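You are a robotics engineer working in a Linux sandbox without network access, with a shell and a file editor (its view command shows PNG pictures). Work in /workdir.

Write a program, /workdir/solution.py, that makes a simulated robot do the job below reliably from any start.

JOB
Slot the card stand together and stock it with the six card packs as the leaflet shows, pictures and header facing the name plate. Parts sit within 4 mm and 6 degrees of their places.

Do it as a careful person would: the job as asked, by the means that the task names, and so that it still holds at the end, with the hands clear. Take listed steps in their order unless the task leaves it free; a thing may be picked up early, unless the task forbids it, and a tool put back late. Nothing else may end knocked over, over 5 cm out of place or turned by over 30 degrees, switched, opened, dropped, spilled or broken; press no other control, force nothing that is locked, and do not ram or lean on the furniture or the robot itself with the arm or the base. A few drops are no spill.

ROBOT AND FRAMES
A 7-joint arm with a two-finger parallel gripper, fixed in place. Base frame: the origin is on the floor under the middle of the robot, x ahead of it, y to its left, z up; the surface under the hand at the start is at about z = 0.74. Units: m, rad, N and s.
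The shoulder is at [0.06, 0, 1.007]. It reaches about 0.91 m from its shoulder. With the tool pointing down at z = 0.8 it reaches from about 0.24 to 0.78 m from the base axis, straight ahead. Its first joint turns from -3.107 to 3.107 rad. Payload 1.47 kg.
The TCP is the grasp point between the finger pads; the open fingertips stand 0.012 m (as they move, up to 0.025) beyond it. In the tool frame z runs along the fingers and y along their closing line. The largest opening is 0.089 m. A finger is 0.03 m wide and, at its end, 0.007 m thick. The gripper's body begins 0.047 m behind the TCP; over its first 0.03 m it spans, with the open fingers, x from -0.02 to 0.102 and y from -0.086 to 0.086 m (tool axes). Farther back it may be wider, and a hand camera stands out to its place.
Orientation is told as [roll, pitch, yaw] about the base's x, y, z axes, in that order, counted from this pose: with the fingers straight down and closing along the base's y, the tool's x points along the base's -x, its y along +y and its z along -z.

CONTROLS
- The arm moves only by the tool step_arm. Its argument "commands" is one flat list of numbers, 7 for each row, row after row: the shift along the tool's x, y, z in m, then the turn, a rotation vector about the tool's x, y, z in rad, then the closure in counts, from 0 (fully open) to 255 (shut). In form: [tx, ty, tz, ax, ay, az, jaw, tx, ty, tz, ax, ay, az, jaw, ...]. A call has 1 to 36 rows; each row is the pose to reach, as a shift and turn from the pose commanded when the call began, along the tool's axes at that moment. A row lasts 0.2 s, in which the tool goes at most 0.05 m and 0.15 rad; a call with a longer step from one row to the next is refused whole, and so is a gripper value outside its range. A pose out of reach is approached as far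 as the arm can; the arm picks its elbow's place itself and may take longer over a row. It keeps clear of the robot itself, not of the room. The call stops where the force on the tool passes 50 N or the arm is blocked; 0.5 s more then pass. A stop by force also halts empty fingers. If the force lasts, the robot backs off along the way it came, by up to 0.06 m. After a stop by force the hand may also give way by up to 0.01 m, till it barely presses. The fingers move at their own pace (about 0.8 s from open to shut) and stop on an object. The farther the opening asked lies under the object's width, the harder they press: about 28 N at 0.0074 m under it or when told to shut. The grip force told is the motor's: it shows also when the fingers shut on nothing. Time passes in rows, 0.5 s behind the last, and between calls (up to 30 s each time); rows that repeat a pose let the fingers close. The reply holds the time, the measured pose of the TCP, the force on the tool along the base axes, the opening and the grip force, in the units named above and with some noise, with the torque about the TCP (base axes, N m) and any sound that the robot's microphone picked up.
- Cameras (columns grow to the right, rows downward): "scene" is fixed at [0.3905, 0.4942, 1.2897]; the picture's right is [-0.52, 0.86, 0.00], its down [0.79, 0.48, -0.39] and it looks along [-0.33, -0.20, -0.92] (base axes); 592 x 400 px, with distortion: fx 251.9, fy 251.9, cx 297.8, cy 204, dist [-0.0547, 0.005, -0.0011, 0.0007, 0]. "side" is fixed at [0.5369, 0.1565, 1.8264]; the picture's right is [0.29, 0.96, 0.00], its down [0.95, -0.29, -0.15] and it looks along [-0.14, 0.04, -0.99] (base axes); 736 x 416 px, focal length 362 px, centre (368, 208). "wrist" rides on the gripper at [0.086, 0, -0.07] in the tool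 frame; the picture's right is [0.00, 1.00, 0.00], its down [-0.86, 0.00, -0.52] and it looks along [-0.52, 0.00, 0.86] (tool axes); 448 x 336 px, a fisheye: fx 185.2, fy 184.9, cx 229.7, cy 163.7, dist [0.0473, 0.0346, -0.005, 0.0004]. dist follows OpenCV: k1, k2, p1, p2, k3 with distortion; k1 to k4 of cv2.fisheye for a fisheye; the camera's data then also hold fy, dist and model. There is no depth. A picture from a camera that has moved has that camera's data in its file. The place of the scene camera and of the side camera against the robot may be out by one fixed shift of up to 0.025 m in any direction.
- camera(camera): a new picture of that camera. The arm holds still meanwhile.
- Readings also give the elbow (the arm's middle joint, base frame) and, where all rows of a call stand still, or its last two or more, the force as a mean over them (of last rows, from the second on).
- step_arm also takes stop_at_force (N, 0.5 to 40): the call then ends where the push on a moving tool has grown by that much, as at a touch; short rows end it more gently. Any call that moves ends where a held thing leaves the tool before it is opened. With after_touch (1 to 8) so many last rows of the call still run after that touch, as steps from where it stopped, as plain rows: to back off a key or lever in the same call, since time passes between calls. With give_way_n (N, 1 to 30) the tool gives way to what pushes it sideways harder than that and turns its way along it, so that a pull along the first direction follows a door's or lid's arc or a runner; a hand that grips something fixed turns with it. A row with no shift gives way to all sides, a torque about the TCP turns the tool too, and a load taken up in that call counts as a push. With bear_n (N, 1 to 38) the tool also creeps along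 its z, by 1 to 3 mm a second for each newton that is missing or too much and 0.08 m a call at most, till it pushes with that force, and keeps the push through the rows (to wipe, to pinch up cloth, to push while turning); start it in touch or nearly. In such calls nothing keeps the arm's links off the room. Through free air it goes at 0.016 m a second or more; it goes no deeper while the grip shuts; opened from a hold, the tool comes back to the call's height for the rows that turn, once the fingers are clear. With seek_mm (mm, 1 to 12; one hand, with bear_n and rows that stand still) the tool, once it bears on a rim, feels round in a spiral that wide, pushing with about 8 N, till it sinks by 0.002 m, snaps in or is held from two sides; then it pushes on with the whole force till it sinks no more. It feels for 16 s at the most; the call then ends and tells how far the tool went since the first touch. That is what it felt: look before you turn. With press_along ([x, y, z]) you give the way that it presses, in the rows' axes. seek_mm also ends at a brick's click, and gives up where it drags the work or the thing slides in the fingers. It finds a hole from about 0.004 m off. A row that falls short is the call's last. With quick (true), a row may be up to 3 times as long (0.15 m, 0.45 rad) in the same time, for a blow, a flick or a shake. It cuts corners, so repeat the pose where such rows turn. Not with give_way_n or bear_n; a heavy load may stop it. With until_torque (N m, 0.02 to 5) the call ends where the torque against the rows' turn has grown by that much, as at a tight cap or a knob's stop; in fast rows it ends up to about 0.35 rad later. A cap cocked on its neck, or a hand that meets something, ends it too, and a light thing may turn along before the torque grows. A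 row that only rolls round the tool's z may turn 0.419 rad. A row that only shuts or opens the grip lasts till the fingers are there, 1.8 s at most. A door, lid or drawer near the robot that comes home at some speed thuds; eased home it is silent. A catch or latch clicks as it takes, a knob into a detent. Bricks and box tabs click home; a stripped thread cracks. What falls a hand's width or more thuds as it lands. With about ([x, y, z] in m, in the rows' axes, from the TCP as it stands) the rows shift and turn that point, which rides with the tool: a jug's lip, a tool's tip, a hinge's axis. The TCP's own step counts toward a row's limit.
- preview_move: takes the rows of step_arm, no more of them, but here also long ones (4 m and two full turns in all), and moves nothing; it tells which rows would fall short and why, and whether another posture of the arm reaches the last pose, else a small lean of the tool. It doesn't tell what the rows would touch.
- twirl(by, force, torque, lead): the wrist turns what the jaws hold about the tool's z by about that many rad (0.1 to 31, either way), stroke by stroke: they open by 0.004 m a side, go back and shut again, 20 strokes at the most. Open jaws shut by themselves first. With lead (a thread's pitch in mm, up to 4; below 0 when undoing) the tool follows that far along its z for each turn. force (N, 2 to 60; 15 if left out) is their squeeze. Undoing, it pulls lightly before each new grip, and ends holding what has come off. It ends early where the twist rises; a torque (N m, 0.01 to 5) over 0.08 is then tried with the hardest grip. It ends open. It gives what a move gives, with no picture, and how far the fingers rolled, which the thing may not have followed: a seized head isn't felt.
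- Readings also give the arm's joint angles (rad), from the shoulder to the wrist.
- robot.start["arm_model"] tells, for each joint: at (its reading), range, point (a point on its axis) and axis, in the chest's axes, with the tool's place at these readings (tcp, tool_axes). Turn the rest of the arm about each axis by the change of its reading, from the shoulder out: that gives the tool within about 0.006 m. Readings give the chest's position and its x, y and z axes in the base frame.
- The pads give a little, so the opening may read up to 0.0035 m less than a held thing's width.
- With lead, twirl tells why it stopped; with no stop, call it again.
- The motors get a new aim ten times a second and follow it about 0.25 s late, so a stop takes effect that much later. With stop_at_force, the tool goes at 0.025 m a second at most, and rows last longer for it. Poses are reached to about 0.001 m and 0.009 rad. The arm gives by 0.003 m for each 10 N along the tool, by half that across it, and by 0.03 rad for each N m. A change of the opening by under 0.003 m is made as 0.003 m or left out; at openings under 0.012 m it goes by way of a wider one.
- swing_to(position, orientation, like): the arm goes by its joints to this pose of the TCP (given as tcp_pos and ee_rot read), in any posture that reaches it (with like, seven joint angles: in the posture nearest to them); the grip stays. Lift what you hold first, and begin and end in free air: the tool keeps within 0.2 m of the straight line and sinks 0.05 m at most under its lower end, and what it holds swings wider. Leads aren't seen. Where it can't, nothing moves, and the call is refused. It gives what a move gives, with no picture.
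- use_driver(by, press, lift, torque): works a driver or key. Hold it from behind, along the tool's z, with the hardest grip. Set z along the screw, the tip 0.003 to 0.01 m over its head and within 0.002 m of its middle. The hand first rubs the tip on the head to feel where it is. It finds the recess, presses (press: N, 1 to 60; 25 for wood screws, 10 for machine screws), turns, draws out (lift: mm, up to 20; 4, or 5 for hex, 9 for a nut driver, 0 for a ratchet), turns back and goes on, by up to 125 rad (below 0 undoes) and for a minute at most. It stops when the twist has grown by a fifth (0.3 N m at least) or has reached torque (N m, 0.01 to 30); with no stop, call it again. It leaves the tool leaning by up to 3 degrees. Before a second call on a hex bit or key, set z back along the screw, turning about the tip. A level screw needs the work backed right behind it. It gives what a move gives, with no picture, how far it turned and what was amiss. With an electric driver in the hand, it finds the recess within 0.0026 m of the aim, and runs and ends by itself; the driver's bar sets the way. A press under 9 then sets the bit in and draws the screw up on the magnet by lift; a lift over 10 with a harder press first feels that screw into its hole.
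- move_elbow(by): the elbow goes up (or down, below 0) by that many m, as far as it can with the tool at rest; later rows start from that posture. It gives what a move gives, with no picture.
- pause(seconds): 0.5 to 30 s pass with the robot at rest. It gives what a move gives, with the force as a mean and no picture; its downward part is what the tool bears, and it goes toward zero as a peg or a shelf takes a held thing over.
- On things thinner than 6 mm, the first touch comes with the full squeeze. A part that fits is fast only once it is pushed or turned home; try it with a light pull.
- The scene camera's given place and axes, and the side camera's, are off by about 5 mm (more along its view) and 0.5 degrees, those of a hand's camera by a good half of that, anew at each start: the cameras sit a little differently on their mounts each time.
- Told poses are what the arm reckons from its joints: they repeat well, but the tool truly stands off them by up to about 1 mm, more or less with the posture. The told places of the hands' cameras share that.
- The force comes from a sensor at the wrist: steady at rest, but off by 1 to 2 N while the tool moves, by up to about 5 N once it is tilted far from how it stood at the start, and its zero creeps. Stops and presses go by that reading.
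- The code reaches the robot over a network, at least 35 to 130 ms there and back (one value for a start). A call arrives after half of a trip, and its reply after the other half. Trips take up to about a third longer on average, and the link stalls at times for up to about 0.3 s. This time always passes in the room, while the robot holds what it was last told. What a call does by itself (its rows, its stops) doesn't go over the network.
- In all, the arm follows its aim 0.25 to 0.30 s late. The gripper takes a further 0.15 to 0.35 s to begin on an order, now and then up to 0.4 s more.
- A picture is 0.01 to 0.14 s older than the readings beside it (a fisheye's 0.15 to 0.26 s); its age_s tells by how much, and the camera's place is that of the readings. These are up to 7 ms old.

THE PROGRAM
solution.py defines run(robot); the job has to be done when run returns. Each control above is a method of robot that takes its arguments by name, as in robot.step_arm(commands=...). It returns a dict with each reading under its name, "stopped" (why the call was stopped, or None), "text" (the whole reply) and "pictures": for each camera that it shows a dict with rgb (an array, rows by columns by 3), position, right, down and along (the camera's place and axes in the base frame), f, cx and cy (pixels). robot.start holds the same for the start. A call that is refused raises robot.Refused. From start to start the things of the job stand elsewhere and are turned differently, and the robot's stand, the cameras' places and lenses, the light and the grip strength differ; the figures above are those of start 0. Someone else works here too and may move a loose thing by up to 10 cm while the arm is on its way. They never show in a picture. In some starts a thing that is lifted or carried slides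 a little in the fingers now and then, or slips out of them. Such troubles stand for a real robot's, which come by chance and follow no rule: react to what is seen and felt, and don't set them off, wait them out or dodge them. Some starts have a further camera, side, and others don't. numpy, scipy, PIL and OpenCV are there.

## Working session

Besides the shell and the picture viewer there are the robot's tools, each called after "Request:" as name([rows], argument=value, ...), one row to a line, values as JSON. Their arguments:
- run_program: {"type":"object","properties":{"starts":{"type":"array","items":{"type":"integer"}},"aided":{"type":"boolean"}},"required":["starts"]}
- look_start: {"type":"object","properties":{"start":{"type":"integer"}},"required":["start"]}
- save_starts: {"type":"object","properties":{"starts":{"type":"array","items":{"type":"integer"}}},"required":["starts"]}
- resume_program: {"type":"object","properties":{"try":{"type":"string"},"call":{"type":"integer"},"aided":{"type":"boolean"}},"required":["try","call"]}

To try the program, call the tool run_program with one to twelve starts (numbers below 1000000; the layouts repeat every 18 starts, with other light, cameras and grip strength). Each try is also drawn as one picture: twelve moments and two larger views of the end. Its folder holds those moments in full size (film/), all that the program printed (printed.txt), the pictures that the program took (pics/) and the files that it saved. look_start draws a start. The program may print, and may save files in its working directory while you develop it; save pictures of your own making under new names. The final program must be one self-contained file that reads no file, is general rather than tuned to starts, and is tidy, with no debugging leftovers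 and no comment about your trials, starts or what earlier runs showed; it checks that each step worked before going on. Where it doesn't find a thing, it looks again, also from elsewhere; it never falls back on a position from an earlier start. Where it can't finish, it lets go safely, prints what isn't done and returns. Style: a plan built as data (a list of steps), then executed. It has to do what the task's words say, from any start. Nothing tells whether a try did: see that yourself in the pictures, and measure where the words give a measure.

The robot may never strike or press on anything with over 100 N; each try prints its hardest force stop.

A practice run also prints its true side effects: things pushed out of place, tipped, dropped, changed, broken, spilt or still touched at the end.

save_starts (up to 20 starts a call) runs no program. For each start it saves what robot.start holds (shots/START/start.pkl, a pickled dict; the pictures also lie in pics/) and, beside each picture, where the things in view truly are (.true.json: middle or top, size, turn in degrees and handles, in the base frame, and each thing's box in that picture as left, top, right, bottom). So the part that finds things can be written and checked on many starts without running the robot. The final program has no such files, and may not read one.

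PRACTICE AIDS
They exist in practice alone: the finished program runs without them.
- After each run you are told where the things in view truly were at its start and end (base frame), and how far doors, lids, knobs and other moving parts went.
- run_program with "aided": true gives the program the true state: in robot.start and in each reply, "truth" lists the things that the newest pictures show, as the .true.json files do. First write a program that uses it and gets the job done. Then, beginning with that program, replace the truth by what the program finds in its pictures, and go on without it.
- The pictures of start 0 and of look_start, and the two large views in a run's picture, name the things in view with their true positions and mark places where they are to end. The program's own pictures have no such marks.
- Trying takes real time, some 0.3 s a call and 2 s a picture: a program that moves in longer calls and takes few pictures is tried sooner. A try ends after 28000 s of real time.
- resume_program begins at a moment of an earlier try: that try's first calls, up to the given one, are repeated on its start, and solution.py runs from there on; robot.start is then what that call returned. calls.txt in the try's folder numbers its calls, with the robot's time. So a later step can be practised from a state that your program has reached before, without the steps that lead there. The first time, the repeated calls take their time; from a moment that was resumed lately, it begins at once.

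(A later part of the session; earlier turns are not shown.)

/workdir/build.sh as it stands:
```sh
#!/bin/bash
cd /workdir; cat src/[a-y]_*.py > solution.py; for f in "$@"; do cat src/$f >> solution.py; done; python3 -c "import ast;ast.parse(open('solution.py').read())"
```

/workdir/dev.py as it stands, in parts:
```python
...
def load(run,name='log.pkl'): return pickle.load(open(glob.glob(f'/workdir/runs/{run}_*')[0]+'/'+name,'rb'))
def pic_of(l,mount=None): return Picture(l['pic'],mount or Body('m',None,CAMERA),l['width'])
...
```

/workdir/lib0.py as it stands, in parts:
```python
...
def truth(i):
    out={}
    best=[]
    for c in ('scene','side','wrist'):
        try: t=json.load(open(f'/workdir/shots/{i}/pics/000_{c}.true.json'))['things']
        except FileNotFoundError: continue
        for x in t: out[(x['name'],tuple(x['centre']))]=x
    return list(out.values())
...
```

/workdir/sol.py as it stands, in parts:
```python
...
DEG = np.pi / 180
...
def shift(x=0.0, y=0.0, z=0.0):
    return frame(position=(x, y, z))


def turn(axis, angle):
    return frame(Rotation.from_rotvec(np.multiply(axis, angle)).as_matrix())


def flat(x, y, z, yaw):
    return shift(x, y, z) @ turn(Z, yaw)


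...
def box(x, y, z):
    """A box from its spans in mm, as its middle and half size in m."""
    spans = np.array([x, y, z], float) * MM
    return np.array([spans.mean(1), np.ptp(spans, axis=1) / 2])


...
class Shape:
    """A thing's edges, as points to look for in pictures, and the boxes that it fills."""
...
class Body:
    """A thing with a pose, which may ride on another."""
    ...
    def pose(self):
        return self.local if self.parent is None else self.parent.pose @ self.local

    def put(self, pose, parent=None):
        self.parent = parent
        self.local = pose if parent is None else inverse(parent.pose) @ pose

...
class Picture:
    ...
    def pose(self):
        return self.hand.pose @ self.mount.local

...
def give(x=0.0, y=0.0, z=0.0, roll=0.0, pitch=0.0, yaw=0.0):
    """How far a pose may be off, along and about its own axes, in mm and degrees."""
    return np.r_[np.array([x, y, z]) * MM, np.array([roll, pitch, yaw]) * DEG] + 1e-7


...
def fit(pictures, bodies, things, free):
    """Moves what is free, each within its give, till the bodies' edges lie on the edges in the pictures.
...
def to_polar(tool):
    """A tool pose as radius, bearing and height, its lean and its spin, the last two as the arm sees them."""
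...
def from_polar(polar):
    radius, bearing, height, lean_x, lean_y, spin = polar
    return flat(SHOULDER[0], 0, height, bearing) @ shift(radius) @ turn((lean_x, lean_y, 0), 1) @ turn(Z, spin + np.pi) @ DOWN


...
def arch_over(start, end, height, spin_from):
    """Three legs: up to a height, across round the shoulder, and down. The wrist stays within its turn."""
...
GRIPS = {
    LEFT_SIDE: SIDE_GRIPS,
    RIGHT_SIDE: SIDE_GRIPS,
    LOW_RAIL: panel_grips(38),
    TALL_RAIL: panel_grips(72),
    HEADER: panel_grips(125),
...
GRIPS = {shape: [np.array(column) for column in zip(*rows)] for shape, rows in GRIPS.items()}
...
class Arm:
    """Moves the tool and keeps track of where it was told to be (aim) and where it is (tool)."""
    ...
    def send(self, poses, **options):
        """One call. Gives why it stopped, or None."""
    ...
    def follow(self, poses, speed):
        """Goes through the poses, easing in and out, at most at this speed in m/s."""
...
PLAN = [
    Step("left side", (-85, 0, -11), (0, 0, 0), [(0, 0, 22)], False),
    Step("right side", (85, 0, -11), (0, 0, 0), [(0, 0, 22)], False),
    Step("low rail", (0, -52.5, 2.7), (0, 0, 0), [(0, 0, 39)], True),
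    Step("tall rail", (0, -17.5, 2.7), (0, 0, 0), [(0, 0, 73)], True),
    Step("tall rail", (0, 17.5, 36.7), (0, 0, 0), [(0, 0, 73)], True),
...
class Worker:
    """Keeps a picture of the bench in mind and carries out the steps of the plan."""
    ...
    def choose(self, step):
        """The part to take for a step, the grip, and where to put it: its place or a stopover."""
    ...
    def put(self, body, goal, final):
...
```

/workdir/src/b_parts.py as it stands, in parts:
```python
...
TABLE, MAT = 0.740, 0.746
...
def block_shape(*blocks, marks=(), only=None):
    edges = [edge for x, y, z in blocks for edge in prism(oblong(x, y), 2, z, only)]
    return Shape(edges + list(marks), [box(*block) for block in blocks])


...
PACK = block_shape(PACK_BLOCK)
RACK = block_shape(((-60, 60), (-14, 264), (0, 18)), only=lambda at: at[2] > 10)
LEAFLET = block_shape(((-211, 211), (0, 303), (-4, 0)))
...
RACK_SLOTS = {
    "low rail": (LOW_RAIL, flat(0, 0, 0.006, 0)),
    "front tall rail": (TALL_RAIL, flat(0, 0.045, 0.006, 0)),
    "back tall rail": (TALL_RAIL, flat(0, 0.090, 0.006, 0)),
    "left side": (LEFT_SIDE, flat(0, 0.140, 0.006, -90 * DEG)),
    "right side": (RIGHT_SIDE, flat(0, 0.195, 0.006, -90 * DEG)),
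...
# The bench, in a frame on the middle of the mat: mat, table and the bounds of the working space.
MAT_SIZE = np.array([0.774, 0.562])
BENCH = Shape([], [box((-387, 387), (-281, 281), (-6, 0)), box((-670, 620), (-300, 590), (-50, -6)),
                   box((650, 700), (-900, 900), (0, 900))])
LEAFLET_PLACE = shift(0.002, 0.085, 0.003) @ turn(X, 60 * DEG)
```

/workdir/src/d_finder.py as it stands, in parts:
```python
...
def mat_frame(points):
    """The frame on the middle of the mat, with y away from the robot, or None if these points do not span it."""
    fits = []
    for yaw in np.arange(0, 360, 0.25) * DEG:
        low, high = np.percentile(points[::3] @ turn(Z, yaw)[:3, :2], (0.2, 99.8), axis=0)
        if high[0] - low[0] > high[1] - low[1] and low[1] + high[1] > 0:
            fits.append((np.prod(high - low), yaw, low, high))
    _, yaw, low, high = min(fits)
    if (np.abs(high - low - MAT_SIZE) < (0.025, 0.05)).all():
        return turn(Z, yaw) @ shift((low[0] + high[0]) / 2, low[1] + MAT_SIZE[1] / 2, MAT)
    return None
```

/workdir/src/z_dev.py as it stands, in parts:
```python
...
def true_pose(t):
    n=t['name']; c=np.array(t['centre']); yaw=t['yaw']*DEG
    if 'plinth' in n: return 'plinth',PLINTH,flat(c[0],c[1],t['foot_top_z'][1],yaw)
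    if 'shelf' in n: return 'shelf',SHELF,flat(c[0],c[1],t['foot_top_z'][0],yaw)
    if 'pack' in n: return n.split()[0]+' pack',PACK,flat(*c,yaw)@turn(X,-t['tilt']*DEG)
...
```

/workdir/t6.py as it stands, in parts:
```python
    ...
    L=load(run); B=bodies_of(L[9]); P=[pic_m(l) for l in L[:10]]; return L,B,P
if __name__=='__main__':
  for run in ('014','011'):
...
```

```bash
cd /workdir && python3 - <<'E'
def sub(f,a,b,n=1):
    s=open(f).read(); assert a in s,(f,a); open(f,'w').write(s.replace(a,b) if n==0 else s.replace(a,b,n))
sub('src/b_parts.py','''MAT_SIZE = np.array([0.774, 0.562])
BENCH = Shape([], [box((-387, 387), (-281, 281), (-6, 0)), box((-670, 620), (-300, 590), (-50, -6)),
                   box((650, 700), (-900, 900), (0, 900))])
LEAFLET_PLACE = shift(0.002, 0.085, 0.003) @ turn(X, 60 * DEG)''','''BENCH = block_shape(((-389, 389), (-284, 284), (-6, 0)), ((-670, 620), (-300, 590), (-50, -6)),
                    ((650, 700), (-900, 900), (0, 900)), only=lambda at: at[2] > -1 and at[0] < 400)
MAT_SIZE = 2 * BENCH.boxes[0, 1, :2]
LEAFLET_PLACE = shift(0, 0.088, 0.004) @ turn(X, 60 * DEG)''')
sub('src/d_finder.py','(0.025, 0.05)','(0.03, 0.06)')
sub('src/z_dev.py','''        lr = [t''','''        fit(pics, self.things, self.things, {self.bench: give(6, 6, 0, 0, 0, 1), self.things[1]: give(6, 6, 1, 1, 0, 1)})
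        lr = [t''')
E
./build.sh z_dev.py; sed -i 's/W+=\[Body(n,s,K@p) for n,(s,p) in RACK_SLOTS.items()\]/W+=[Body(n.replace("front ","").replace("back ",""),s,K@p) for n,(s,p) in RACK_SLOTS.items()]/' t3.py; cat > t3.py <<'E'
from dev import *
import time,sys
def world(i):
    T=truth(i)
    lr=[t for t in T if t['name']=='low rail'][0]
    K=flat(*lr['centre'][:2],MAT,lr['yaw']*DEG); B=K@shift(.25,.233)
    W=[Body('bench',BENCH,B),Body('leaflet',LEAFLET,B@LEAFLET_PLACE),Body('rack',RACK,K)]
    W+=[Body(n.replace("front ","").replace("back ",""),s,K@p) for n,(s,p) in RACK_SLOTS.items()]
    for t in T:
        if any(k in t['name'] for k in('plinth','shelf','pack')): W.append(Body(t['name'].split()[-1] if 'pack' not in t['name'] else t['name'].split()[0]+' pack',*true_pose(t)))
    return W,B
if __name__=='__main__':
  for i in eval(sys.argv[1]):
    w=Worker.__new__(Worker); w.things,_=world(i); w.bench=w.things[0]; w.plinth=[b for b in w.things if b.name=='plinth'][0]; w.placed={}; out=[]; t0=time.time()
    for n,step in enumerate(PLAN):
      for hop in range(4):
        try: b,g,goal,final=w.choose(step)
        except Trouble: out.append(step.part+' FAIL'); break
        lean=lambda T:int(np.arccos(np.clip(-T[2,2],-1,1))/DEG+.5)
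        cam=goal.tools[g][:3,0]@w.plinth.pose[:3,1]
        if n>=6 or not final: out.append(f"{step.part[:3]}{'' if final else '*'}{'B' if final and cam>.3 else ''} {lean(b.pose@GRIPS[b.shape][0][g])}/w{GRIPS[b.shape][1][g]*1000:.0f}")
        b.put(goal.pose@shift(z=-.0035*(b.shape is PACK and final)))
        if final: w.placed[n]=b; break
    print(i,f'{time.time()-t0:.0f}s',' '.join(out),flush=True)
E
(python3 t3.py "range(9)" > /tmp/a.txt &  python3 t3.py "range(9,18)" > /tmp/b.txt; wait); cat /tmp/a.txt /tmp/b.txt
```

```text
0 9s she 15/w4 she 0/w4 she* 25/w29 she 0/w4 ros 0/w76 ros* 0/w20 ros 0/w76 sun 0/w76 sun 0/w76 str 0/w76 str 0/w76
1 1s she 15/w4 she 15/w4 she 0/w4 ros 0/w76 ros 0/w76 sun 0/w76 sun 0/w76 str 0/w76 str 0/w76
2 22s she 15/w4 she 15/w4 she 0/w4 ros 0/w76 ros* 0/w20 ros 0/w76 sun 0/w76 sun* 45/w20 sun 0/w76 str 0/w76 str* 0/w76 str* 28/w76 str 0/w76
3 3s she 15/w4 she 0/w4 she* 15/w29 she 0/w4 ros 0/w76 ros 0/w76 sun 0/w76 sun 15/w76 str 0/w76 str 0/w76
4 3s she 15/w4 she 15/w4 she* 35/w29 she 0/w4 ros 0/w76 ros 0/w76 sun 0/w76 sun 0/w76 str 0/w76 str 0/w76
5 1s she 15/w4 she 15/w4 she 0/w4 ros 0/w76 ros 0/w76 sun 0/w76 sun 15/w76 str 0/w76 str 0/w76
6 6s she 15/w4 she 15/w4 she 0/w4 ros 0/w76 ros* 15/w76 ros 0/w76 sun 0/w76 sun 0/w76 str 0/w76 str 0/w76
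7 7s she 15/w4 she 0/w4 she* 45/w4 she 0/w4 ros 0/w76 ros 0/w76 sun 0/w76 sun 15/w76 str 0/w76 str* 25/w20 str 0/w76
8 7s she 15/w4 she 15/w4 she* 25/w29 she 0/w4 ros 0/w76 ros 0/w76 sun 0/w76 sun 0/w76 str 15/w76 str* 33/w76 str 0/w76
9 4s she 15/w4 she 0/w4 she* 25/w29 she 0/w4 ros 0/w76 ros 0/w76 sun 0/w76 sun 0/w76 str 0/w76 str 0/w76
10 1s she 15/w4 she 0/w4 she 35/w4 ros 0/w76 ros 0/w76 sun 0/w76 sun 0/w76 str 8/w76 str 0/w76
11 1s she 15/w4 she 15/w4 she 0/w4 ros 15/w76 ros 0/w76 sun 0/w76 sun 15/w76 str 0/w76 str 0/w76
12 1s she 15/w4 she 15/w4 she 0/w4 ros 0/w76 ros 0/w76 sun 0/w76 sun 15/w76 str 0/w76 str 0/w76
13 6s she 15/w4 she 0/w4 she 0/w4 ros 0/w76 ros 0/w76 sun 0/w76 sun* 55/w76 sun 0/w76 str 0/w76 str 15/w76
14 2s she 15/w4 she 0/w4 she* 62/w29 she 0/w4 ros 0/w76 ros 15/w76 sun 0/w76 sun 0/w76 str 0/w76 str 0/w76
15 3s she 15/w4 she 0/w4 she* 25/w29 she 0/w4 ros 0/w76 ros 0/w76 sun 0/w76 sun 0/w76 str 0/w76 str 0/w76
16 22s she 15/w4 she 0/w4 she 0/w4 ros 0/w76 ros* 0/w76 ros* 30/w76 ros 0/w76 sun 0/w76 sun 0/w76 str 0/w76 str* 30/w76 str 0/w76
17 2s she 15/w4 she 15/w4 she* 45/w4 she 15/w4 ros 0/w76 ros 15/w76 sun 0/w76 sun 15/w76 str 15/w76 str 15/w76
```

Request:
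run_program(starts=[0,2,4,8], aided=true)

```text
start 0: the program ran to its end; ended at 56 s after 27 calls; force stops 0; side effects: none; picture: runs/015_start0/film.png
truly, at the start (base frame, m): stand plinth middle [0.458, 0.323, 0.755], turned 149.0 degrees; stepped side middle [0.274, 0.508, 0.824], turned -135.0 degrees; stepped side middle [0.318, 0.552, 0.824], turned -135.0 degrees; low rail middle [0.178, 0.411, 0.771], turned -45.0 degrees; tall rail middle [0.21, 0.443, 0.788], turned -45.0 degrees; tall rail middle [0.241, 0.475, 0.788], turned -45.0 degrees; header panel middle [0.354, 0.589, 0.814], turned -45.0 degrees; divided shelf middle [0.675, 0.202, 0.772], turned -45.0 degrees; strawberry card pack middle [0.537, 0.148, 0.784], turned -42.0 degrees; strawberry card pack middle [0.574, 0.021, 0.784], turned -49.0 degrees; divided shelf middle [0.807, 0.273, 0.772], turned 7.0 degrees; sunflower card pack middle [0.665, 0.114, 0.784], turned -42.0 degrees; sunflower card pack middle [0.653, 0.047, 0.784], turned -71.0 degrees; divided shelf middle [0.539, 0.42, 0.772], turned -45.0 degrees; rose card pack middle [0.583, 0.195, 0.784], turned -42.0 degrees; rose card pack middle [0.581, -0.047, 0.784], turned -58.0 degrees
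truly, at the end (base frame, m): stand plinth middle [0.458, 0.323, 0.755], turned 149.0 degrees; stepped side middle [0.274, 0.508, 0.824], turned -135.0 degrees; stepped side middle [0.318, 0.552, 0.824], turned -135.0 degrees; low rail middle [0.178, 0.411, 0.771], turned -45.0 degrees; tall rail middle [0.21, 0.443, 0.788], turned -45.0 degrees; tall rail middle [0.241, 0.475, 0.788], turned -45.0 degrees; header panel middle [0.354, 0.589, 0.814], turned -45.0 degrees; divided shelf middle [0.675, 0.202, 0.772], turned -45.0 degrees; strawberry card pack middle [0.537, 0.148, 0.784], turned -42.0 degrees; strawberry card pack middle [0.574, 0.021, 0.784], turned -49.0 degrees; divided shelf middle [0.807, 0.273, 0.772], turned 7.0 degrees; sunflower card pack middle [0.665, 0.114, 0.784], turned -42.0 degrees; sunflower card pack middle [0.653, 0.047, 0.784], turned -71.0 degrees; divided shelf middle [0.539, 0.42, 0.772], turned -45.0 degrees; rose card pack middle [0.583, 0.195, 0.784], turned -42.0 degrees; rose card pack middle [0.581, -0.047, 0.784], turned -58.0 degrees
  >> 2.0 [] None
bench [248.9 235.2  -0.   -0.   -0.    0.4] 8
mount [ 1.4  1.2 -5.8 -0.1 -0.   0. ] [0.98 0.95 0.96 0.98 0.94 0.98 0.99 1.   0.99 0.97 0.97 0.98 0.99 0.99 0.99 0.98 0.98]
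  >> 53.4 ['out of reach, approached as far as the arm can: row 20 (row 20: joint 1 at its end (1 is at the shoulder); short by 0.012 m and 0.14 rad)'] None
 floor), speed)
    ~~~~~~~~~~~~~~~^^^^^^^^^^^^^^^^^^^^^^^^^^^^^^^^^^^^^^^^^^^^^^^^^^^^^^^^^^^^^^^^^^^^^^^^^^^^^^^^^^^^
  File "solution.py", line 807, in follow
    raise Trouble(f"a move stopped: {stopped}")
<run_path>.Trouble: a move stopped: it fell short

again a move stopped: it fell short
FAILED at 0 a move stopped: it fell short
done 0 t 56.0

start 2: the program ran to its end; ended at 490 s after 246 calls; force stops 0; side effects: none; picture: runs/015_start2/film.png
truly, at the start (base frame, m): stand plinth middle [0.53, 0.276, 0.755], turned -45.0 degrees; stepped side middle [0.365, 0.464, 0.824], turned -135.0 degrees; stepped side middle [0.409, 0.508, 0.824], turned -135.0 degrees; low rail middle [0.269, 0.368, 0.771], turned -45.0 degrees; tall rail middle [0.301, 0.4, 0.788], turned -45.0 degrees; tall rail middle [0.332, 0.431, 0.788], turned -45.0 degrees; header panel middle [0.445, 0.544, 0.814], turned -45.0 degrees; divided shelf middle [0.764, 0.156, 0.772], turned -45.0 degrees; strawberry card pack middle [0.758, -0.031, 0.784], turned 110.0 degrees; strawberry card pack middle [0.731, -0.146, 0.75], turned -157.0 degrees; divided shelf middle [0.802, 0.035, 0.772], turned 145.0 degrees; sunflower card pack middle [0.887, 0.194, 0.784], turned -26.0 degrees; sunflower card pack middle [0.632, -0.038, 0.784], turned -79.0 degrees; divided shelf middle [0.629, 0.375, 0.772], turned -45.0 degrees; rose card pack middle [0.672, 0.148, 0.784], turned -42.0 degrees; rose card pack middle [0.692, 0.035, 0.784], turned 120.0 degrees
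truly, at the end (base frame, m): stand plinth middle [0.53, 0.276, 0.755], turned -45.0 degrees; stepped side middle [0.477, 0.33, 0.824], turned -45.0 degrees; stepped side middle [0.591, 0.215, 0.825], turned -45.0 degrees; low rail middle [0.494, 0.238, 0.786], turned -45.0 degrees; tall rail middle [0.521, 0.261, 0.809], turned -45.0 degrees; tall rail middle [0.547, 0.284, 0.842], turned -45.0 degrees; header panel middle [0.577, 0.306, 0.906], turned -45.0 degrees; divided shelf middle [0.559, 0.296, 0.865], turned -45.0 degrees; strawberry card pack middle [0.758, -0.031, 0.784], turned 110.0 degrees; strawberry card pack middle [0.731, -0.146, 0.75], turned -157.0 degrees; divided shelf middle [0.507, 0.251, 0.797], turned 135.0 degrees; sunflower card pack middle [0.887, 0.194, 0.784], turned -26.0 degrees; sunflower card pack middle [0.505, 0.301, 0.847], turned -45.0 degrees; divided shelf middle [0.534, 0.274, 0.831], turned 135.0 degrees; rose card pack middle [0.53, 0.324, 0.881], turned -46.0 degrees; rose card pack middle [0.589, 0.266, 0.881], turned -45.0 degrees
pack False 0.0 [-0.1 -0.3 -0.0 0.3 -0.1 -0.0] [0.0 -5.0 42.8 127.3 -127.3 0.0] [0.4 -145.8 96.7]
51 t345 held rose pack 0.98/116 d[-0.7 0.8 -0.5 0.0 -0.0 0.1] hand[-0.4 -0.1 0.4] tall rail:0.7
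52 t354 hover rose pack 0.97/114 d[-0.1 0.0 -0.2 -0.1 0.0 0.0] hand[-0.9 -0.0 0.3] 
52 t360 down rose pack True -2.7 [0.0 -0.3 2.7 0.0 0.0 -0.1] [0.1 0.3 0.2]
53 t363 after rose pack 0.99/94 d[-0.0 -0.8 -2.1 0.2 -0.1 -0.0] hand[-0.6 0.0 0.1] 
54 t371 pick rose pack 1.00/119 d[0.0 -0.0 -0.0 0.2 -0.0 -0.3] hand[-1.7 -0.6 -0.0] 
54 t375 down rose pack False 0.0 [-0.5 0.2 -0.0 0.1 0.1 -0.2] [0.0 0.0 47.8 127.3 -127.3 0.0] [0.0 26.6 87.0]
55 t376 held rose pack 1.00/120 d[-0.5 1.2 -0.5 -0.4 -0.1 0.0] hand[-1.2 -0.3 0.4] 
56 t389 hover rose pack 0.97/115 d[-0.0 0.4 -0.7 -0.2 -0.0 -0.1] hand[-0.9 -0.0 0.2] header:0.6
56 t394 down rose pack False -3.2 [-0.1 0.0 3.2 -0.1 -0.1 0.3] [-0.5 -0.5 3.1]
57 t397 after rose pack 1.00/94 d[-0.1 0.1 -1.6 0.8 0.0 0.0] hand[-0.6 -0.1 0.2] 
58 t404 pick sunflower pack 1.00/137 d[-0.5 0.6 0.2 -0.1 -0.0 0.4] hand[-0.2 -0.6 -0.2] 
58 t408 down sunflower pack False 0.0 [-0.4 0.5 -0.0 0.1 0.1 0.2] [0.0 -6.1 41.4 -119.3 119.3 15.7] [14.9 -164.3 213.7]
59 t410 held sunflower pack 0.98/120 d[-0.7 0.4 -0.8 -0.1 0.1 0.0] hand[-0.2 -0.9 -0.5] 
60 t419 hover sunflower pack 0.99/121 d[-0.1 -0.1 -0.1 -0.0 0.1 0.0] hand[-0.9 0.4 0.6] 
60 t425 down sunflower pack True -2.6 [0.7 -0.2 2.5 -0.2 0.0 -0.0] [-0.1 0.1 0.3]
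61 t428 after sunflower pack 0.99/95 d[0.1 -0.6 -2.2 0.3 -0.1 -0.0] hand[-0.8 0.2 0.3] 
62 t442 pick sunflower pack 0.99/83 d[-0.0 0.5 -0.0 -0.0 0.0 0.2] hand[0.4 -1.2 0.7] 
  >> 445.8 ['the wrist leant on something, up to 36 N', 'hardest press of base, trunk or arm so far: 36 N', 'stops so far: 1', 'stopped in row 6: the arm was blocked (hand on something outside); the commanded pose is now the measured one'] stopped in row 6: the arm was blocked (hand on something outside); the commanded pose is now the measured one
        ~~~~~~~~~~~^^^^^^^^^
  File "solution.py", line 1015, in carry_out
    self.take(body, grip)
    ~~~~~~~~~^^^^^^^^^^^^
  File "solution.py", line 959, in take
    raise Trouble("the fingers met something")
<run_path>.Trouble: the fingers met something

  >> 447.4 ['the wrist leant on something, up to 6 N', 'hardest press of base, trunk or arm so far: 36 N', 'stops so far: 1'] None
  >> 450.9 ['hardest press of base, trunk or arm so far: 36 N', 'stops so far: 1'] None
FAILED at 12 the fingers met something
done 12 t 489.6

start 4: the program ran to its end; ended at 315 s after 164 calls; force stops 0; side effects: none; picture: runs/015_start4/film.png
truly, at the start (base frame, m): stand plinth middle [0.495, 0.265, 0.755], turned 56.0 degrees; stepped side middle [0.368, 0.431, 0.824], turned -135.0 degrees; stepped side middle [0.412, 0.475, 0.824], turned -135.0 degrees; low rail middle [0.272, 0.335, 0.771], turned -45.0 degrees; tall rail middle [0.304, 0.366, 0.788], turned -45.0 degrees; tall rail middle [0.336, 0.398, 0.788], turned -45.0 degrees; header panel middle [0.448, 0.512, 0.814], turned -45.0 degrees; divided shelf middle [0.768, 0.124, 0.772], turned -45.0 degrees; strawberry card pack middle [0.63, 0.07, 0.784], turned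 -42.0 degrees; strawberry card pack middle [0.632, -0.038, 0.784], turned -115.0 degrees; divided shelf middle [0.881, 0.161, 0.772], turned 17.0 degrees; sunflower card pack middle [0.757, 0.035, 0.784], turned -42.0 degrees; sunflower card pack middle [0.757, -0.036, 0.784], turned 126.0 degrees; divided shelf middle [0.679, 0.247, 0.772], turned 44.0 degrees; rose card pack middle [0.676, 0.116, 0.784], turned -42.0 degrees; rose card pack middle [0.722, -0.096, 0.784], turned -129.0 degrees
truly, at the end (base frame, m): stand plinth middle [0.495, 0.265, 0.755], turned 56.0 degrees; stepped side middle [0.45, 0.198, 0.825], turned 55.0 degrees; stepped side middle [0.541, 0.332, 0.825], turned 55.0 degrees; low rail middle [0.539, 0.235, 0.786], turned 55.0 degrees; tall rail middle [0.51, 0.255, 0.803], turned 56.0 degrees; tall rail middle [0.481, 0.275, 0.837], turned 56.0 degrees; header panel middle [0.452, 0.295, 0.897], turned 56.0 degrees; divided shelf middle [0.769, 0.124, 0.772], turned -45.0 degrees; strawberry card pack middle [0.63, 0.07, 0.784], turned -42.0 degrees; strawberry card pack middle [0.632, -0.038, 0.784], turned -115.0 degrees; divided shelf middle [0.881, 0.161, 0.772], turned 17.0 degrees; sunflower card pack middle [0.757, 0.035, 0.784], turned -42.0 degrees; sunflower card pack middle [0.757, -0.036, 0.784], turned 126.0 degrees; divided shelf middle [0.466, 0.286, 0.864], turned 56.0 degrees; rose card pack middle [0.676, 0.116, 0.784], turned -42.0 degrees; rose card pack middle [0.722, -0.096, 0.784], turned -129.0 degrees
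[0.3 0.1 0.7]
26 t169 after tall rail 1.00/132 d[-0.1 -0.0 0.4 0.0 0.0 0.1] hand[-0.3 -0.6 -0.1] 
27 t174 pick tall rail 1.00/134 d[0.2 0.0 -0.0 -0.0 0.1 -0.1] hand[-1.4 -0.5 -0.1] 
27 t178 down tall rail False 0.0 [-0.2 -0.5 0.6 -0.2 -0.1 0.2] [0.0 0.0 77.7 180.0 0.0 0.0] [0.2 -100.4 233.5]
28 t179 held tall rail 0.87/98 d[-0.2 -0.3 -0.2 0.2 -0.0 0.1] hand[-0.9 -0.9 -0.4] 
29 t188 hover tall rail 0.92/104 d[-0.1 0.0 0.9 -0.0 -0.0 -0.1] hand[-0.6 -0.4 0.0] 
29 t194 down tall rail True 1.9 [0.0 0.0 -1.9 0.1 0.3 -0.2] [0.1 -0.1 0.4]
30 t197 after tall rail 1.00/132 d[0.2 0.1 -0.4 -0.1 -0.1 0.0] hand[-0.6 -0.4 -0.3] 
31 t204 pick header 0.96/106 d[0.1 -0.1 -0.0 0.1 0.1 -0.1] hand[-1.0 -0.8 -0.6] 
31 t207 down header False 0.0 [-0.2 -0.1 0.1 -0.3 0.0 0.2] [0.0 0.0 130.7 180.0 0.0 0.0] [0.2 -98.0 67.0]
32 t209 held header 1.00/103 d[0.3 -0.1 -0.3 0.3 0.2 0.1] hand[-1.3 -0.9 -0.7] 
33 t217 hover header 0.92/96 d[-0.1 0.0 2.5 0.0 -0.1 0.1] hand[-0.0 -0.6 -1.0] 
33 t223 down header True 2.5 [0.3 0.3 -2.5 0.0 -0.1 -0.1] [0.4 0.3 0.6]
34 t226 after header 0.96/104 d[-0.3 0.1 0.2 0.0 -0.1 -0.0] hand[-0.4 -0.5 -0.4] 
35 t234 pick shelf 0.99/100 d[0.4 0.4 0.1 0.0 -0.0 -0.0] hand[-0.9 -0.9 0.4] rack:0.6
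35 t237 down shelf False 0.0 [-0.5 -0.2 -0.4 0.0 0.1 -0.1] [0.0 -16.9 69.8 -119.3 119.3 15.7] [14.9 -66.2 19.0]
36 t239 held shelf 0.99/220 d[-0.4 0.1 0.6 -0.3 -0.1 -0.1] hand[-0.7 -1.1 0.6] 
37 t247 hover shelf 0.98/217 d[-0.0 -0.3 0.3 -0.2 -0.1 0.1] hand[-1.2 -0.6 0.6] 
38 t250 hover shelf 0.99/219 d[0.0 0.0 -0.1 -0.2 0.0 -0.0] hand[-1.4 -0.4 0.0] 
38 t255 down shelf True 1.5 [-0.2 -1.0 -1.5 -0.3 0.0 -0.2] [-0.1 -0.5 1.2]
39 t259 after shelf 0.78/43 d[0.3 -0.3 -0.5 -0.4 -0.0 0.1] hand[-0.8 -0.4 0.0] 
40 t265 pick shelf 0.99/91 d[0.2 0.7 0.1 0.0 -0.1 -0.1] hand[-1.0 -1.3 0.6] 
40 t268 down shelf False 0.0 [0.5 0.4 0.5 -0.1 0.1 0.2] [0.0 -16.9 69.8 -119.3 119.3 15.7] [15.0 -144.2 67.1]
41 t270 held shelf 0.98/93 d[-0.3 -0.2 -0.3 -0.1 -0.1 -0.0] hand[-1.0 -1.3 0.7] 
  >> 273.1 ['stopped in row 7: the held thing left the tool; the commanded pose is now the measured one'] stopped in row 7: the held thing left the tool; the commanded pose is now the measured one
^^^^^^^^^^^^^^^^^^^^^^^^^^^^
  File "solution.py", line 805, in follow
    stopped = self.send(rows[first:first + 36])
  File "solution.py", line 789, in send
    raise Trouble("it slipped out of the fingers")
<run_path>.Trouble: it slipped out of the fingers

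FAILED at 7 it slipped out of the fingers
done 7 t 315.1

start 8: the program ran to its end; ended at 632 s after 315 calls; force stops 0; side effects: none; picture: runs/015_start8/film.png
truly, at the start (base frame, m): stand plinth middle [0.448, 0.146, 0.755], turned 78.0 degrees; stepped side middle [0.33, 0.358, 0.824], turned -135.0 degrees; stepped side middle [0.374, 0.402, 0.824], turned -135.0 degrees; low rail middle [0.233, 0.262, 0.771], turned -45.0 degrees; tall rail middle [0.265, 0.293, 0.788], turned -45.0 degrees; tall rail middle [0.297, 0.325, 0.788], turned -45.0 degrees; header panel middle [0.41, 0.438, 0.814], turned -45.0 degrees; divided shelf middle [0.728, 0.049, 0.772], turned -45.0 degrees; strawberry card pack middle [0.804, -0.071, 0.784], turned 42.0 degrees; strawberry card pack middle [0.766, -0.183, 0.753], turned 75.0 degrees; divided shelf middle [0.861, 0.091, 0.772], turned -148.0 degrees; sunflower card pack middle [0.718, -0.039, 0.784], turned -42.0 degrees; sunflower card pack middle [0.577, -0.03, 0.784], turned 32.0 degrees; divided shelf middle [0.594, 0.269, 0.772], turned -45.0 degrees; rose card pack middle [0.636, 0.042, 0.784], turned -42.0 degrees; rose card pack middle [0.653, -0.088, 0.784], turned 95.0 degrees
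truly, at the end (base frame, m): stand plinth middle [0.448, 0.146, 0.755], turned 78.0 degrees; stepped side middle [0.431, 0.067, 0.825], turned 78.0 degrees; stepped side middle [0.465, 0.225, 0.825], turned 78.0 degrees; low rail middle [0.499, 0.135, 0.786], turned 78.0 degrees; tall rail middle [0.465, 0.142, 0.803], turned 78.0 degrees; tall rail middle [0.431, 0.15, 0.837], turned 78.0 degrees; header panel middle [0.397, 0.157, 0.897], turned 78.0 degrees; divided shelf middle [0.414, 0.154, 0.864], turned 78.0 degrees; strawberry card pack middle [0.476, 0.095, 0.813], turned 78.0 degrees; strawberry card pack middle [0.635, 0.114, 0.784], turned -9.0 degrees; divided shelf middle [0.481, 0.138, 0.796], turned -102.0 degrees; sunflower card pack middle [0.459, 0.188, 0.847], turned 78.0 degrees; sunflower card pack middle [0.439, 0.103, 0.847], turned 78.0 degrees; divided shelf middle [0.447, 0.147, 0.83], turned -102.0 degrees; rose card pack middle [0.405, 0.111, 0.881], turned 78.0 degrees; rose card pack middle [0.425, 0.196, 0.881], turned 78.0 degrees
 1.00/96 d[-0.4 -0.8 -1.7 -0.1 -0.1 -0.0] hand[-1.2 -0.1 -0.2] shelf:0.6,shelf:0.7
66 t484 pick sunflower pack 1.00/118 d[-0.1 -0.2 -0.0 -0.2 0.0 -0.3] hand[-0.9 -1.2 0.8] strawberry pack:0.6
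66 t488 down sunflower pack False 0.0 [-0.2 -0.0 -0.1 -0.1 -0.2 0.2] [0.0 0.0 47.8 127.3 -127.3 0.0] [0.2 -128.8 62.4]
67 t490 held sunflower pack 0.97/116 d[-0.3 1.3 -0.9 -0.2 -0.0 0.1] hand[1.3 0.7 -1.3] strawberry pack:0.6
68 t500 hover sunflower pack 1.00/120 d[0.1 0.3 -0.4 -0.1 -0.1 0.0] hand[-1.0 -0.4 0.3] header:0.7
68 t506 down sunflower pack False -3.2 [0.5 0.2 3.2 0.2 0.2 0.0] [-0.1 -0.8 2.8]
69 t509 after sunflower pack 1.00/91 d[-0.2 -1.6 -2.5 -0.2 -0.1 0.0] hand[-1.2 -0.4 -0.1] tall rail:0.7,shelf:0.5,shelf:0.6
70 t516 pick strawberry pack 1.00/112 d[-0.0 0.3 0.0 0.0 -0.0 0.1] hand[0.5 -0.4 0.3] strawberry pack:0.7
70 t519 down strawberry pack False 0.0 [0.2 -0.4 0.0 -0.1 0.0 -0.1] [0.0 -3.6 44.0 119.3 -119.3 15.7] [15.0 -42.7 17.2]
71 t522 held strawberry pack 0.90/96 d[0.3 1.1 -1.4 0.8 0.1 -0.1] hand[0.7 -0.4 0.7] strawberry pack:0.7
72 t531 hover strawberry pack 0.90/97 d[-0.5 -0.0 -0.3 0.4 0.0 0.2] hand[-0.4 -0.3 -0.2] shelf:0.2,shelf:0.6
72 t536 down strawberry pack False -2.3 [-0.4 0.4 2.3 -0.0 0.1 -0.2] [0.4 -0.1 -0.5]
73 t539 after strawberry pack 0.99/84 d[-0.2 -2.4 -3.9 0.1 -0.2 0.1] hand[-0.2 -0.5 0.3] tall rail:0.5,right side:0.7,shelf:0.4,shelf:0.4
74 t555 pick strawberry pack 0.63/83 d[0.8 -1.0 0.1 0.1 0.0 -0.8] hand[-0.9 -0.5 0.6] 
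74 t558 down strawberry pack False 0.0 [-0.4 -0.8 -0.2 0.0 0.2 0.2] [0.0 -14.6 8.4 -90.7 -90.7 -52.4] [32.7 179.2 120.9]
75 t561 held strawberry pack 0.82/151 d[-1.0 -0.5 0.1 0.2 -0.2 -0.0] hand[0.0 0.0 0.0] 
76 t569 hover strawberry pack 0.91/171 d[-0.7 0.1 1.3 0.3 -0.1 -0.0] hand[0.9 0.5 1.2] sunflower pack:0.7
76 t573 down strawberry pack True 1.9 [1.8 -0.3 -0.8 0.2 0.1 -0.1] [0.0 -0.3 0.6]
77 t577 after strawberry pack 1.00/133 d[1.3 2.6 -0.2 0.2 -0.1 5.2] hand[0.2 0.6 0.3] tall rail:0.6
78 t585 pick strawberry pack 0.90/107 d[-0.3 0.5 -0.1 0.3 0.0 0.4] hand[-0.2 -0.6 0.7] tall rail:0.7
78 t588 down strawberry pack False 0.0 [0.5 0.1 0.7 -0.1 0.1 -0.2] [0.0 0.0 47.8 127.3 -127.3 0.0] [0.4 -110.5 135.0]
                ~~~~~~~~~~~^^^^^^^^^
  File "solution.py", line 1015, in carry_out
    self.take(body, grip)
    ~~~~~~~~~^^^^^^^^^^^^
  File "solution.py", line 964, in take
    raise Trouble("the fingers missed it")
<run_path>.Trouble: the fingers missed it

FAILED at 14 the fingers missed it
done 14 t 632.2
```

```bash
cd /workdir
python3 - <<'E'
from dev import *
for s,idx in ((0,range(14)),(2,list(range(0,12))+list(range(12,64,4))+[62,63])):
    L=pickle.load(open(f'runs/015_start{s}/log.pkl','rb'))
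    for i in idx:
        if i<len(L): l=L[i]; p=pic_of(l); print(s,i,l['tag'],np.round(l['q'],2),np.round(l['elbow'],2),np.round(to_polar(p.hand.pose),2))
E
tail -5 runs/015_start0/calls.txt | cut -c1-200; grep -n "^7[4-9]" runs/015_start8/printed.txt | head -0; tail -32 runs/015_start8/calls.txt | head -6 | cut -c1-250
```

```text
0 0 survey [ 1.29  0.08  0.02  1.83 -0.    1.24 -1.83] [0.08 0.07 1.29] [0.5  1.31 1.01 0.   0.   1.83]
0 1 survey [ 0.83 -0.68  0.04  2.47  0.04  0.8  -0.04] [-0.04 -0.1   1.27] [ 0.4   0.88  1.1   0.   -0.54  0.  ]
0 2 survey [ 0.8   0.28 -0.83  1.69  0.57  1.62 -2.6 ] [0.17 0.06 1.28] [0.47 0.28 1.01 0.45 0.19 2.2 ]
0 3 survey [ 1.16  0.95 -1.58  1.56  0.75  1.42  1.25] [0.2  0.2  1.18] [ 0.57  0.06  1.   -0.25 -0.05 -1.7 ]
0 4 survey [ 0.66  0.8  -0.99  1.16  0.87  1.29 -0.36] [0.27 0.11 1.19] [ 0.69  0.14  1.    0.13 -0.26 -0.04]
0 5 survey [ 1.24  0.53 -1.02  1.62  0.65  0.96 -1.  ] [0.16 0.15 1.25] [ 0.64  0.44  1.    0.05 -0.33  0.61]
0 6 survey [ 2.23  0.24 -1.39  1.98  0.38  0.76 -0.26] [0.05 0.09 1.29] [ 0.57  0.92  1.01  0.02 -0.38 -0.01]
0 7 survey [ 2.5  -0.42 -1.23  2.12 -0.16  0.91 -1.1 ] [ 0.17 -0.02  1.28] [ 0.49  1.24  1.01  0.27 -0.25  1.18]
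0 8 survey [ 2.83 -0.62 -1.88  1.71 -0.42  1.35 -1.59] [ 0.25 -0.01  1.24] [0.52 0.74 0.95 0.17 0.13 1.88]
0 9 survey [ 2.75 -0.28 -1.99  1.99 -0.34  0.87  0.24] [0.17 0.01 1.28] [ 0.54  0.68  0.95  0.01 -0.19 -0.  ]
0 10 survey [ 2.9  -0.55 -1.97  1.7  -0.63  1.44  2.32] [0.24 0.01 1.25] [ 0.52  0.62  0.95 -0.16  0.12 -1.87]
0 11 trouble [ 3.06 -0.89 -1.6   1.67 -0.92  1.55  0.45] [0.29 0.03 1.19] [ 0.53  0.96  0.96 -0.06  0.04  0.14]
2 0 survey [-1.86 -0.8   1.12  2.12  0.71  1.48  2.17] [0.16 0.17 1.23] [ 0.41 -0.37  1.01  0.    0.   -2.77]
2 1 survey [-0.04 -0.72  0.35  2.45  0.38  0.86 -0.29] [-0.1   0.02  1.26] [ 0.4   0.41  1.1  -0.   -0.54 -0.  ]
2 2 survey [-0.14  0.57  0.85  1.34 -0.75  1.76  2.61] [0.25 0.01 1.24] [ 0.54  0.27  1.01 -0.45  0.18 -2.18]
2 3 survey [-0.37  0.78  0.82  1.03 -0.78  1.56  2.02] [ 0.29 -0.05  1.19] [ 0.65 -0.03  1.   -0.24 -0.04 -1.69]
2 4 survey [-0.39  1.03  1.11  0.79 -0.83  1.39  0.27] [ 0.32 -0.06  1.14] [ 0.73  0.06  1.    0.12 -0.25 -0.03]
2 5 survey [-0.43  0.93  1.29  1.3  -1.    1.18 -0.16] [ 0.3  -0.06  1.17] [ 0.7   0.33  1.    0.03 -0.36  0.61]
2 6 survey [-0.46  0.68  1.53  1.82 -0.9   1.02  0.56] [ 0.25 -0.03  1.23] [ 0.6   0.76  1.01  0.   -0.38 -0.  ]
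2 7 survey [-0.26  1.11  1.82  1.75 -0.8   1.52 -1.13] [ 0.32 -0.02  1.15] [ 0.51  1.03  1.01  0.32 -0.02  1.7 ]
2 8 survey [-0.42  1.14  1.63  1.51 -0.93  1.66 -1.31] [ 0.32 -0.06  1.13] [0.55 0.58 0.95 0.17 0.12 1.87]
2 9 survey [-0.59  0.77  1.45  1.8  -0.9   1.17  0.56] [ 0.26 -0.07  1.21] [ 0.57  0.53  0.95 -0.   -0.18 -0.  ]
2 10 survey [-0.2   0.59  1.    1.54 -0.62  1.47  2.27] [0.25 0.01 1.23] [ 0.55  0.48  0.95 -0.17  0.13 -1.87]
2 11 pick [ 0.02  0.66  1.19  1.74 -0.66  1.2   2.16] [0.25 0.05 1.23] [ 0.56  0.96  0.91 -0.   -0.   -1.74]
2 12 held [ 0.04  0.7   1.12  1.8  -0.71  1.1   2.2 ] [0.26 0.06 1.22] [ 0.55  0.95  0.87 -0.01 -0.01 -1.74]
2 16 held [ 0.09  1.16  1.43  1.47 -1.14  1.48 -0.84] [0.33 0.08 1.12] [0.61 0.94 0.87 0.01 0.   1.42]
2 20 held [-0.03  0.29  1.06  2.4  -0.44  0.64  2.16] [0.17 0.04 1.28] [ 0.42  1.05  0.8  -0.   -0.   -1.84]
2 24 held [-0.23  0.76  1.38  2.17 -0.91  1.03 -0.69] [0.27 0.   1.21] [ 0.47  1.03  0.83  0.   -0.    1.32]
2 28 held [-0.11  0.84  1.31  2.   -0.95  1.1  -0.72] [0.29 0.03 1.19] [ 0.51  1.01  0.83 -0.   -0.    1.34]
2 32 held [ 0.39  1.1   1.17  1.1  -0.97  1.47 -1.  ] [0.29 0.15 1.12] [ 0.67  0.96  0.88  0.   -0.    1.4 ]
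2 36 held [-0.15  0.92  0.49  1.28 -0.31  0.8   2.67] [ 0.32 -0.02  1.15] [ 0.71  0.21  0.81  0.14 -0.22 -2.57]
2 40 pick [ 0.22  1.1   0.86  0.89 -0.76  1.4   0.08] [0.32 0.1  1.11] [0.69 0.59 0.86 0.   0.   0.19]
2 44 after [ 0.    0.3   0.58  1.86 -0.19  1.04  3.02] [0.19 0.03 1.27] [ 0.53  0.53  0.92 -0.01  0.   -2.89]
2 48 hover [-0.23  0.05  0.71  2.35  0.09  0.5   2.77] [0.12 0.02 1.3 ] [ 0.49  0.5   0.88  0.07 -0.26 -2.87]
2 52 hover [ 0.28  0.33  0.41  1.58 -0.14  1.26  3.06] [0.19 0.06 1.27] [ 0.57  0.62  0.99 -0.   -0.   -2.97]
2 56 hover [ 0.32  0.41  0.2   1.43 -0.08  1.3   2.88] [0.21 0.06 1.26] [ 0.59  0.48  0.99 -0.   -0.   -2.83]
2 60 hover [0.29 0.04 0.3  2.11 0.05 0.73 2.91] [0.12 0.03 1.3 ] [ 0.53  0.61  0.95  0.05 -0.25 -2.96]
2 62 pick [ 0.35  1.08  0.07  1.   -1.    0.74  1.49] [0.32 0.1  1.1 ] [ 0.8   0.28  0.83 -0.53 -0.58 -0.74]
2 63 trouble [ 0.33  1.24  0.07  0.73 -0.96  0.74  1.39] [0.34 0.1  1.05] [ 0.83  0.26  0.83 -0.52 -0.63 -0.72]
23 48.8 s step_arm
24 53.4 s step_arm
25 53.4 s camera
26 54.8 s step_arm
27 56.0 s step_arm
284 573.1 s step_arm
285 574.7 s step_arm
286 576.6 s step_arm
287 576.7 s camera
288 578.4 s step_arm
289 584.7 s step_arm
```

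View /workdir/runs/015_start2/film.png

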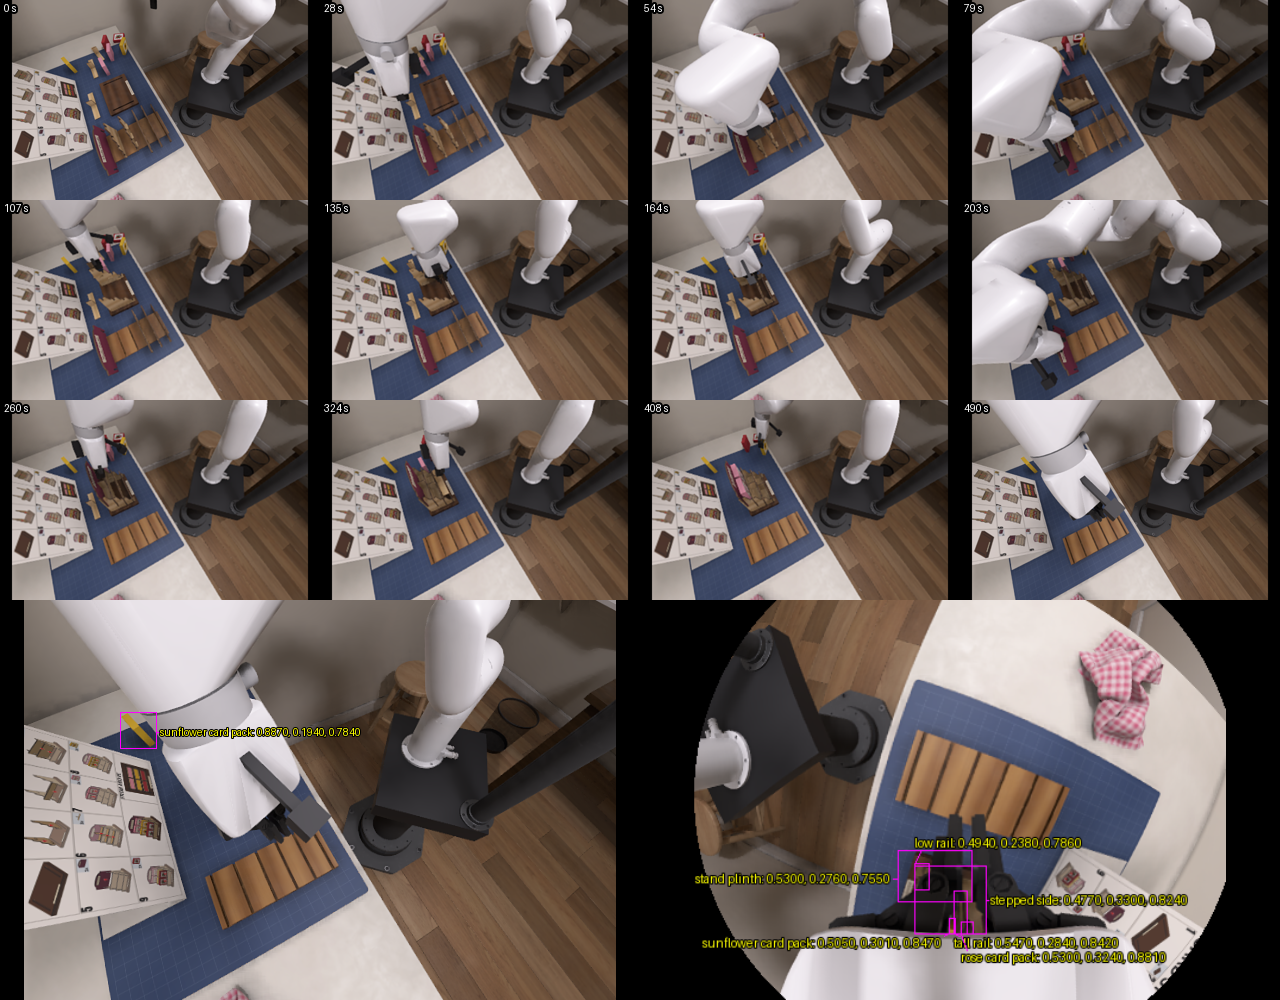

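```bash
cd /workdir && head -22 runs/015_start0/calls.txt | tr '\n' ';'; cat > src/z_x.py <<'E'

def run(robot):
    arm = Arm(robot)
    def rep(tag): r = arm.reading; print(tag, r['t'], np.round(r['joint angles'], 2), r['elbow'], np.round(to_polar(arm.told), 3), [x for x in r['text'].split('\n') if not any(x.startswith(y) for y in ('t:', 'tcp_pos', 'ee_rot', 'ft_force', 'mean force', 'wrist_t', 'width', 'grip_f', 'joint', 'elbow:', 'chest'))])
    def up():
        try: arm.reading = robot.move_elbow(by=0.3); rep(' up')
        except robot.Refused as e: print('refused', e)
    rep('start'); up(); up()
    for pol in ((.5,.7,1.03,0,0,2.5),(.5,.4,1.03,0,0,-2.5),(.65,.4,1.03,0,0,2.9),(.55,.8,1.03,0,0,-3.0),(.45,.8,1.03,0,0,0)):
        arm.follow(sum(arch_over(arm.aim, from_polar(pol), 1.03, arm.spin), []), .14); rep('moved'); up()
        arm.send([arm.aim]*2); rep('  still')
E
./build.sh z_x.py
```

```text
1 2.0 s step_arm;2 2.0 s camera;3 7.3 s step_arm;4 7.3 s camera;5 11.2 s step_arm;6 11.3 s camera;7 18.7 s step_arm;8 18.8 s camera;9 22.8 s step_arm;10 22.9 s camera;11 25.7 s step_arm;12 25.7 s camera;13 29.3 s step_arm;14 29.4 s camera;15 33.0 s step_arm;16 33.1 s camera;17 36.6 s step_arm;18 36.7 s camera;19 41.3 s step_arm;20 41.4 s camera;21 46.0 s step_arm;22 46.0 s camera;
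```

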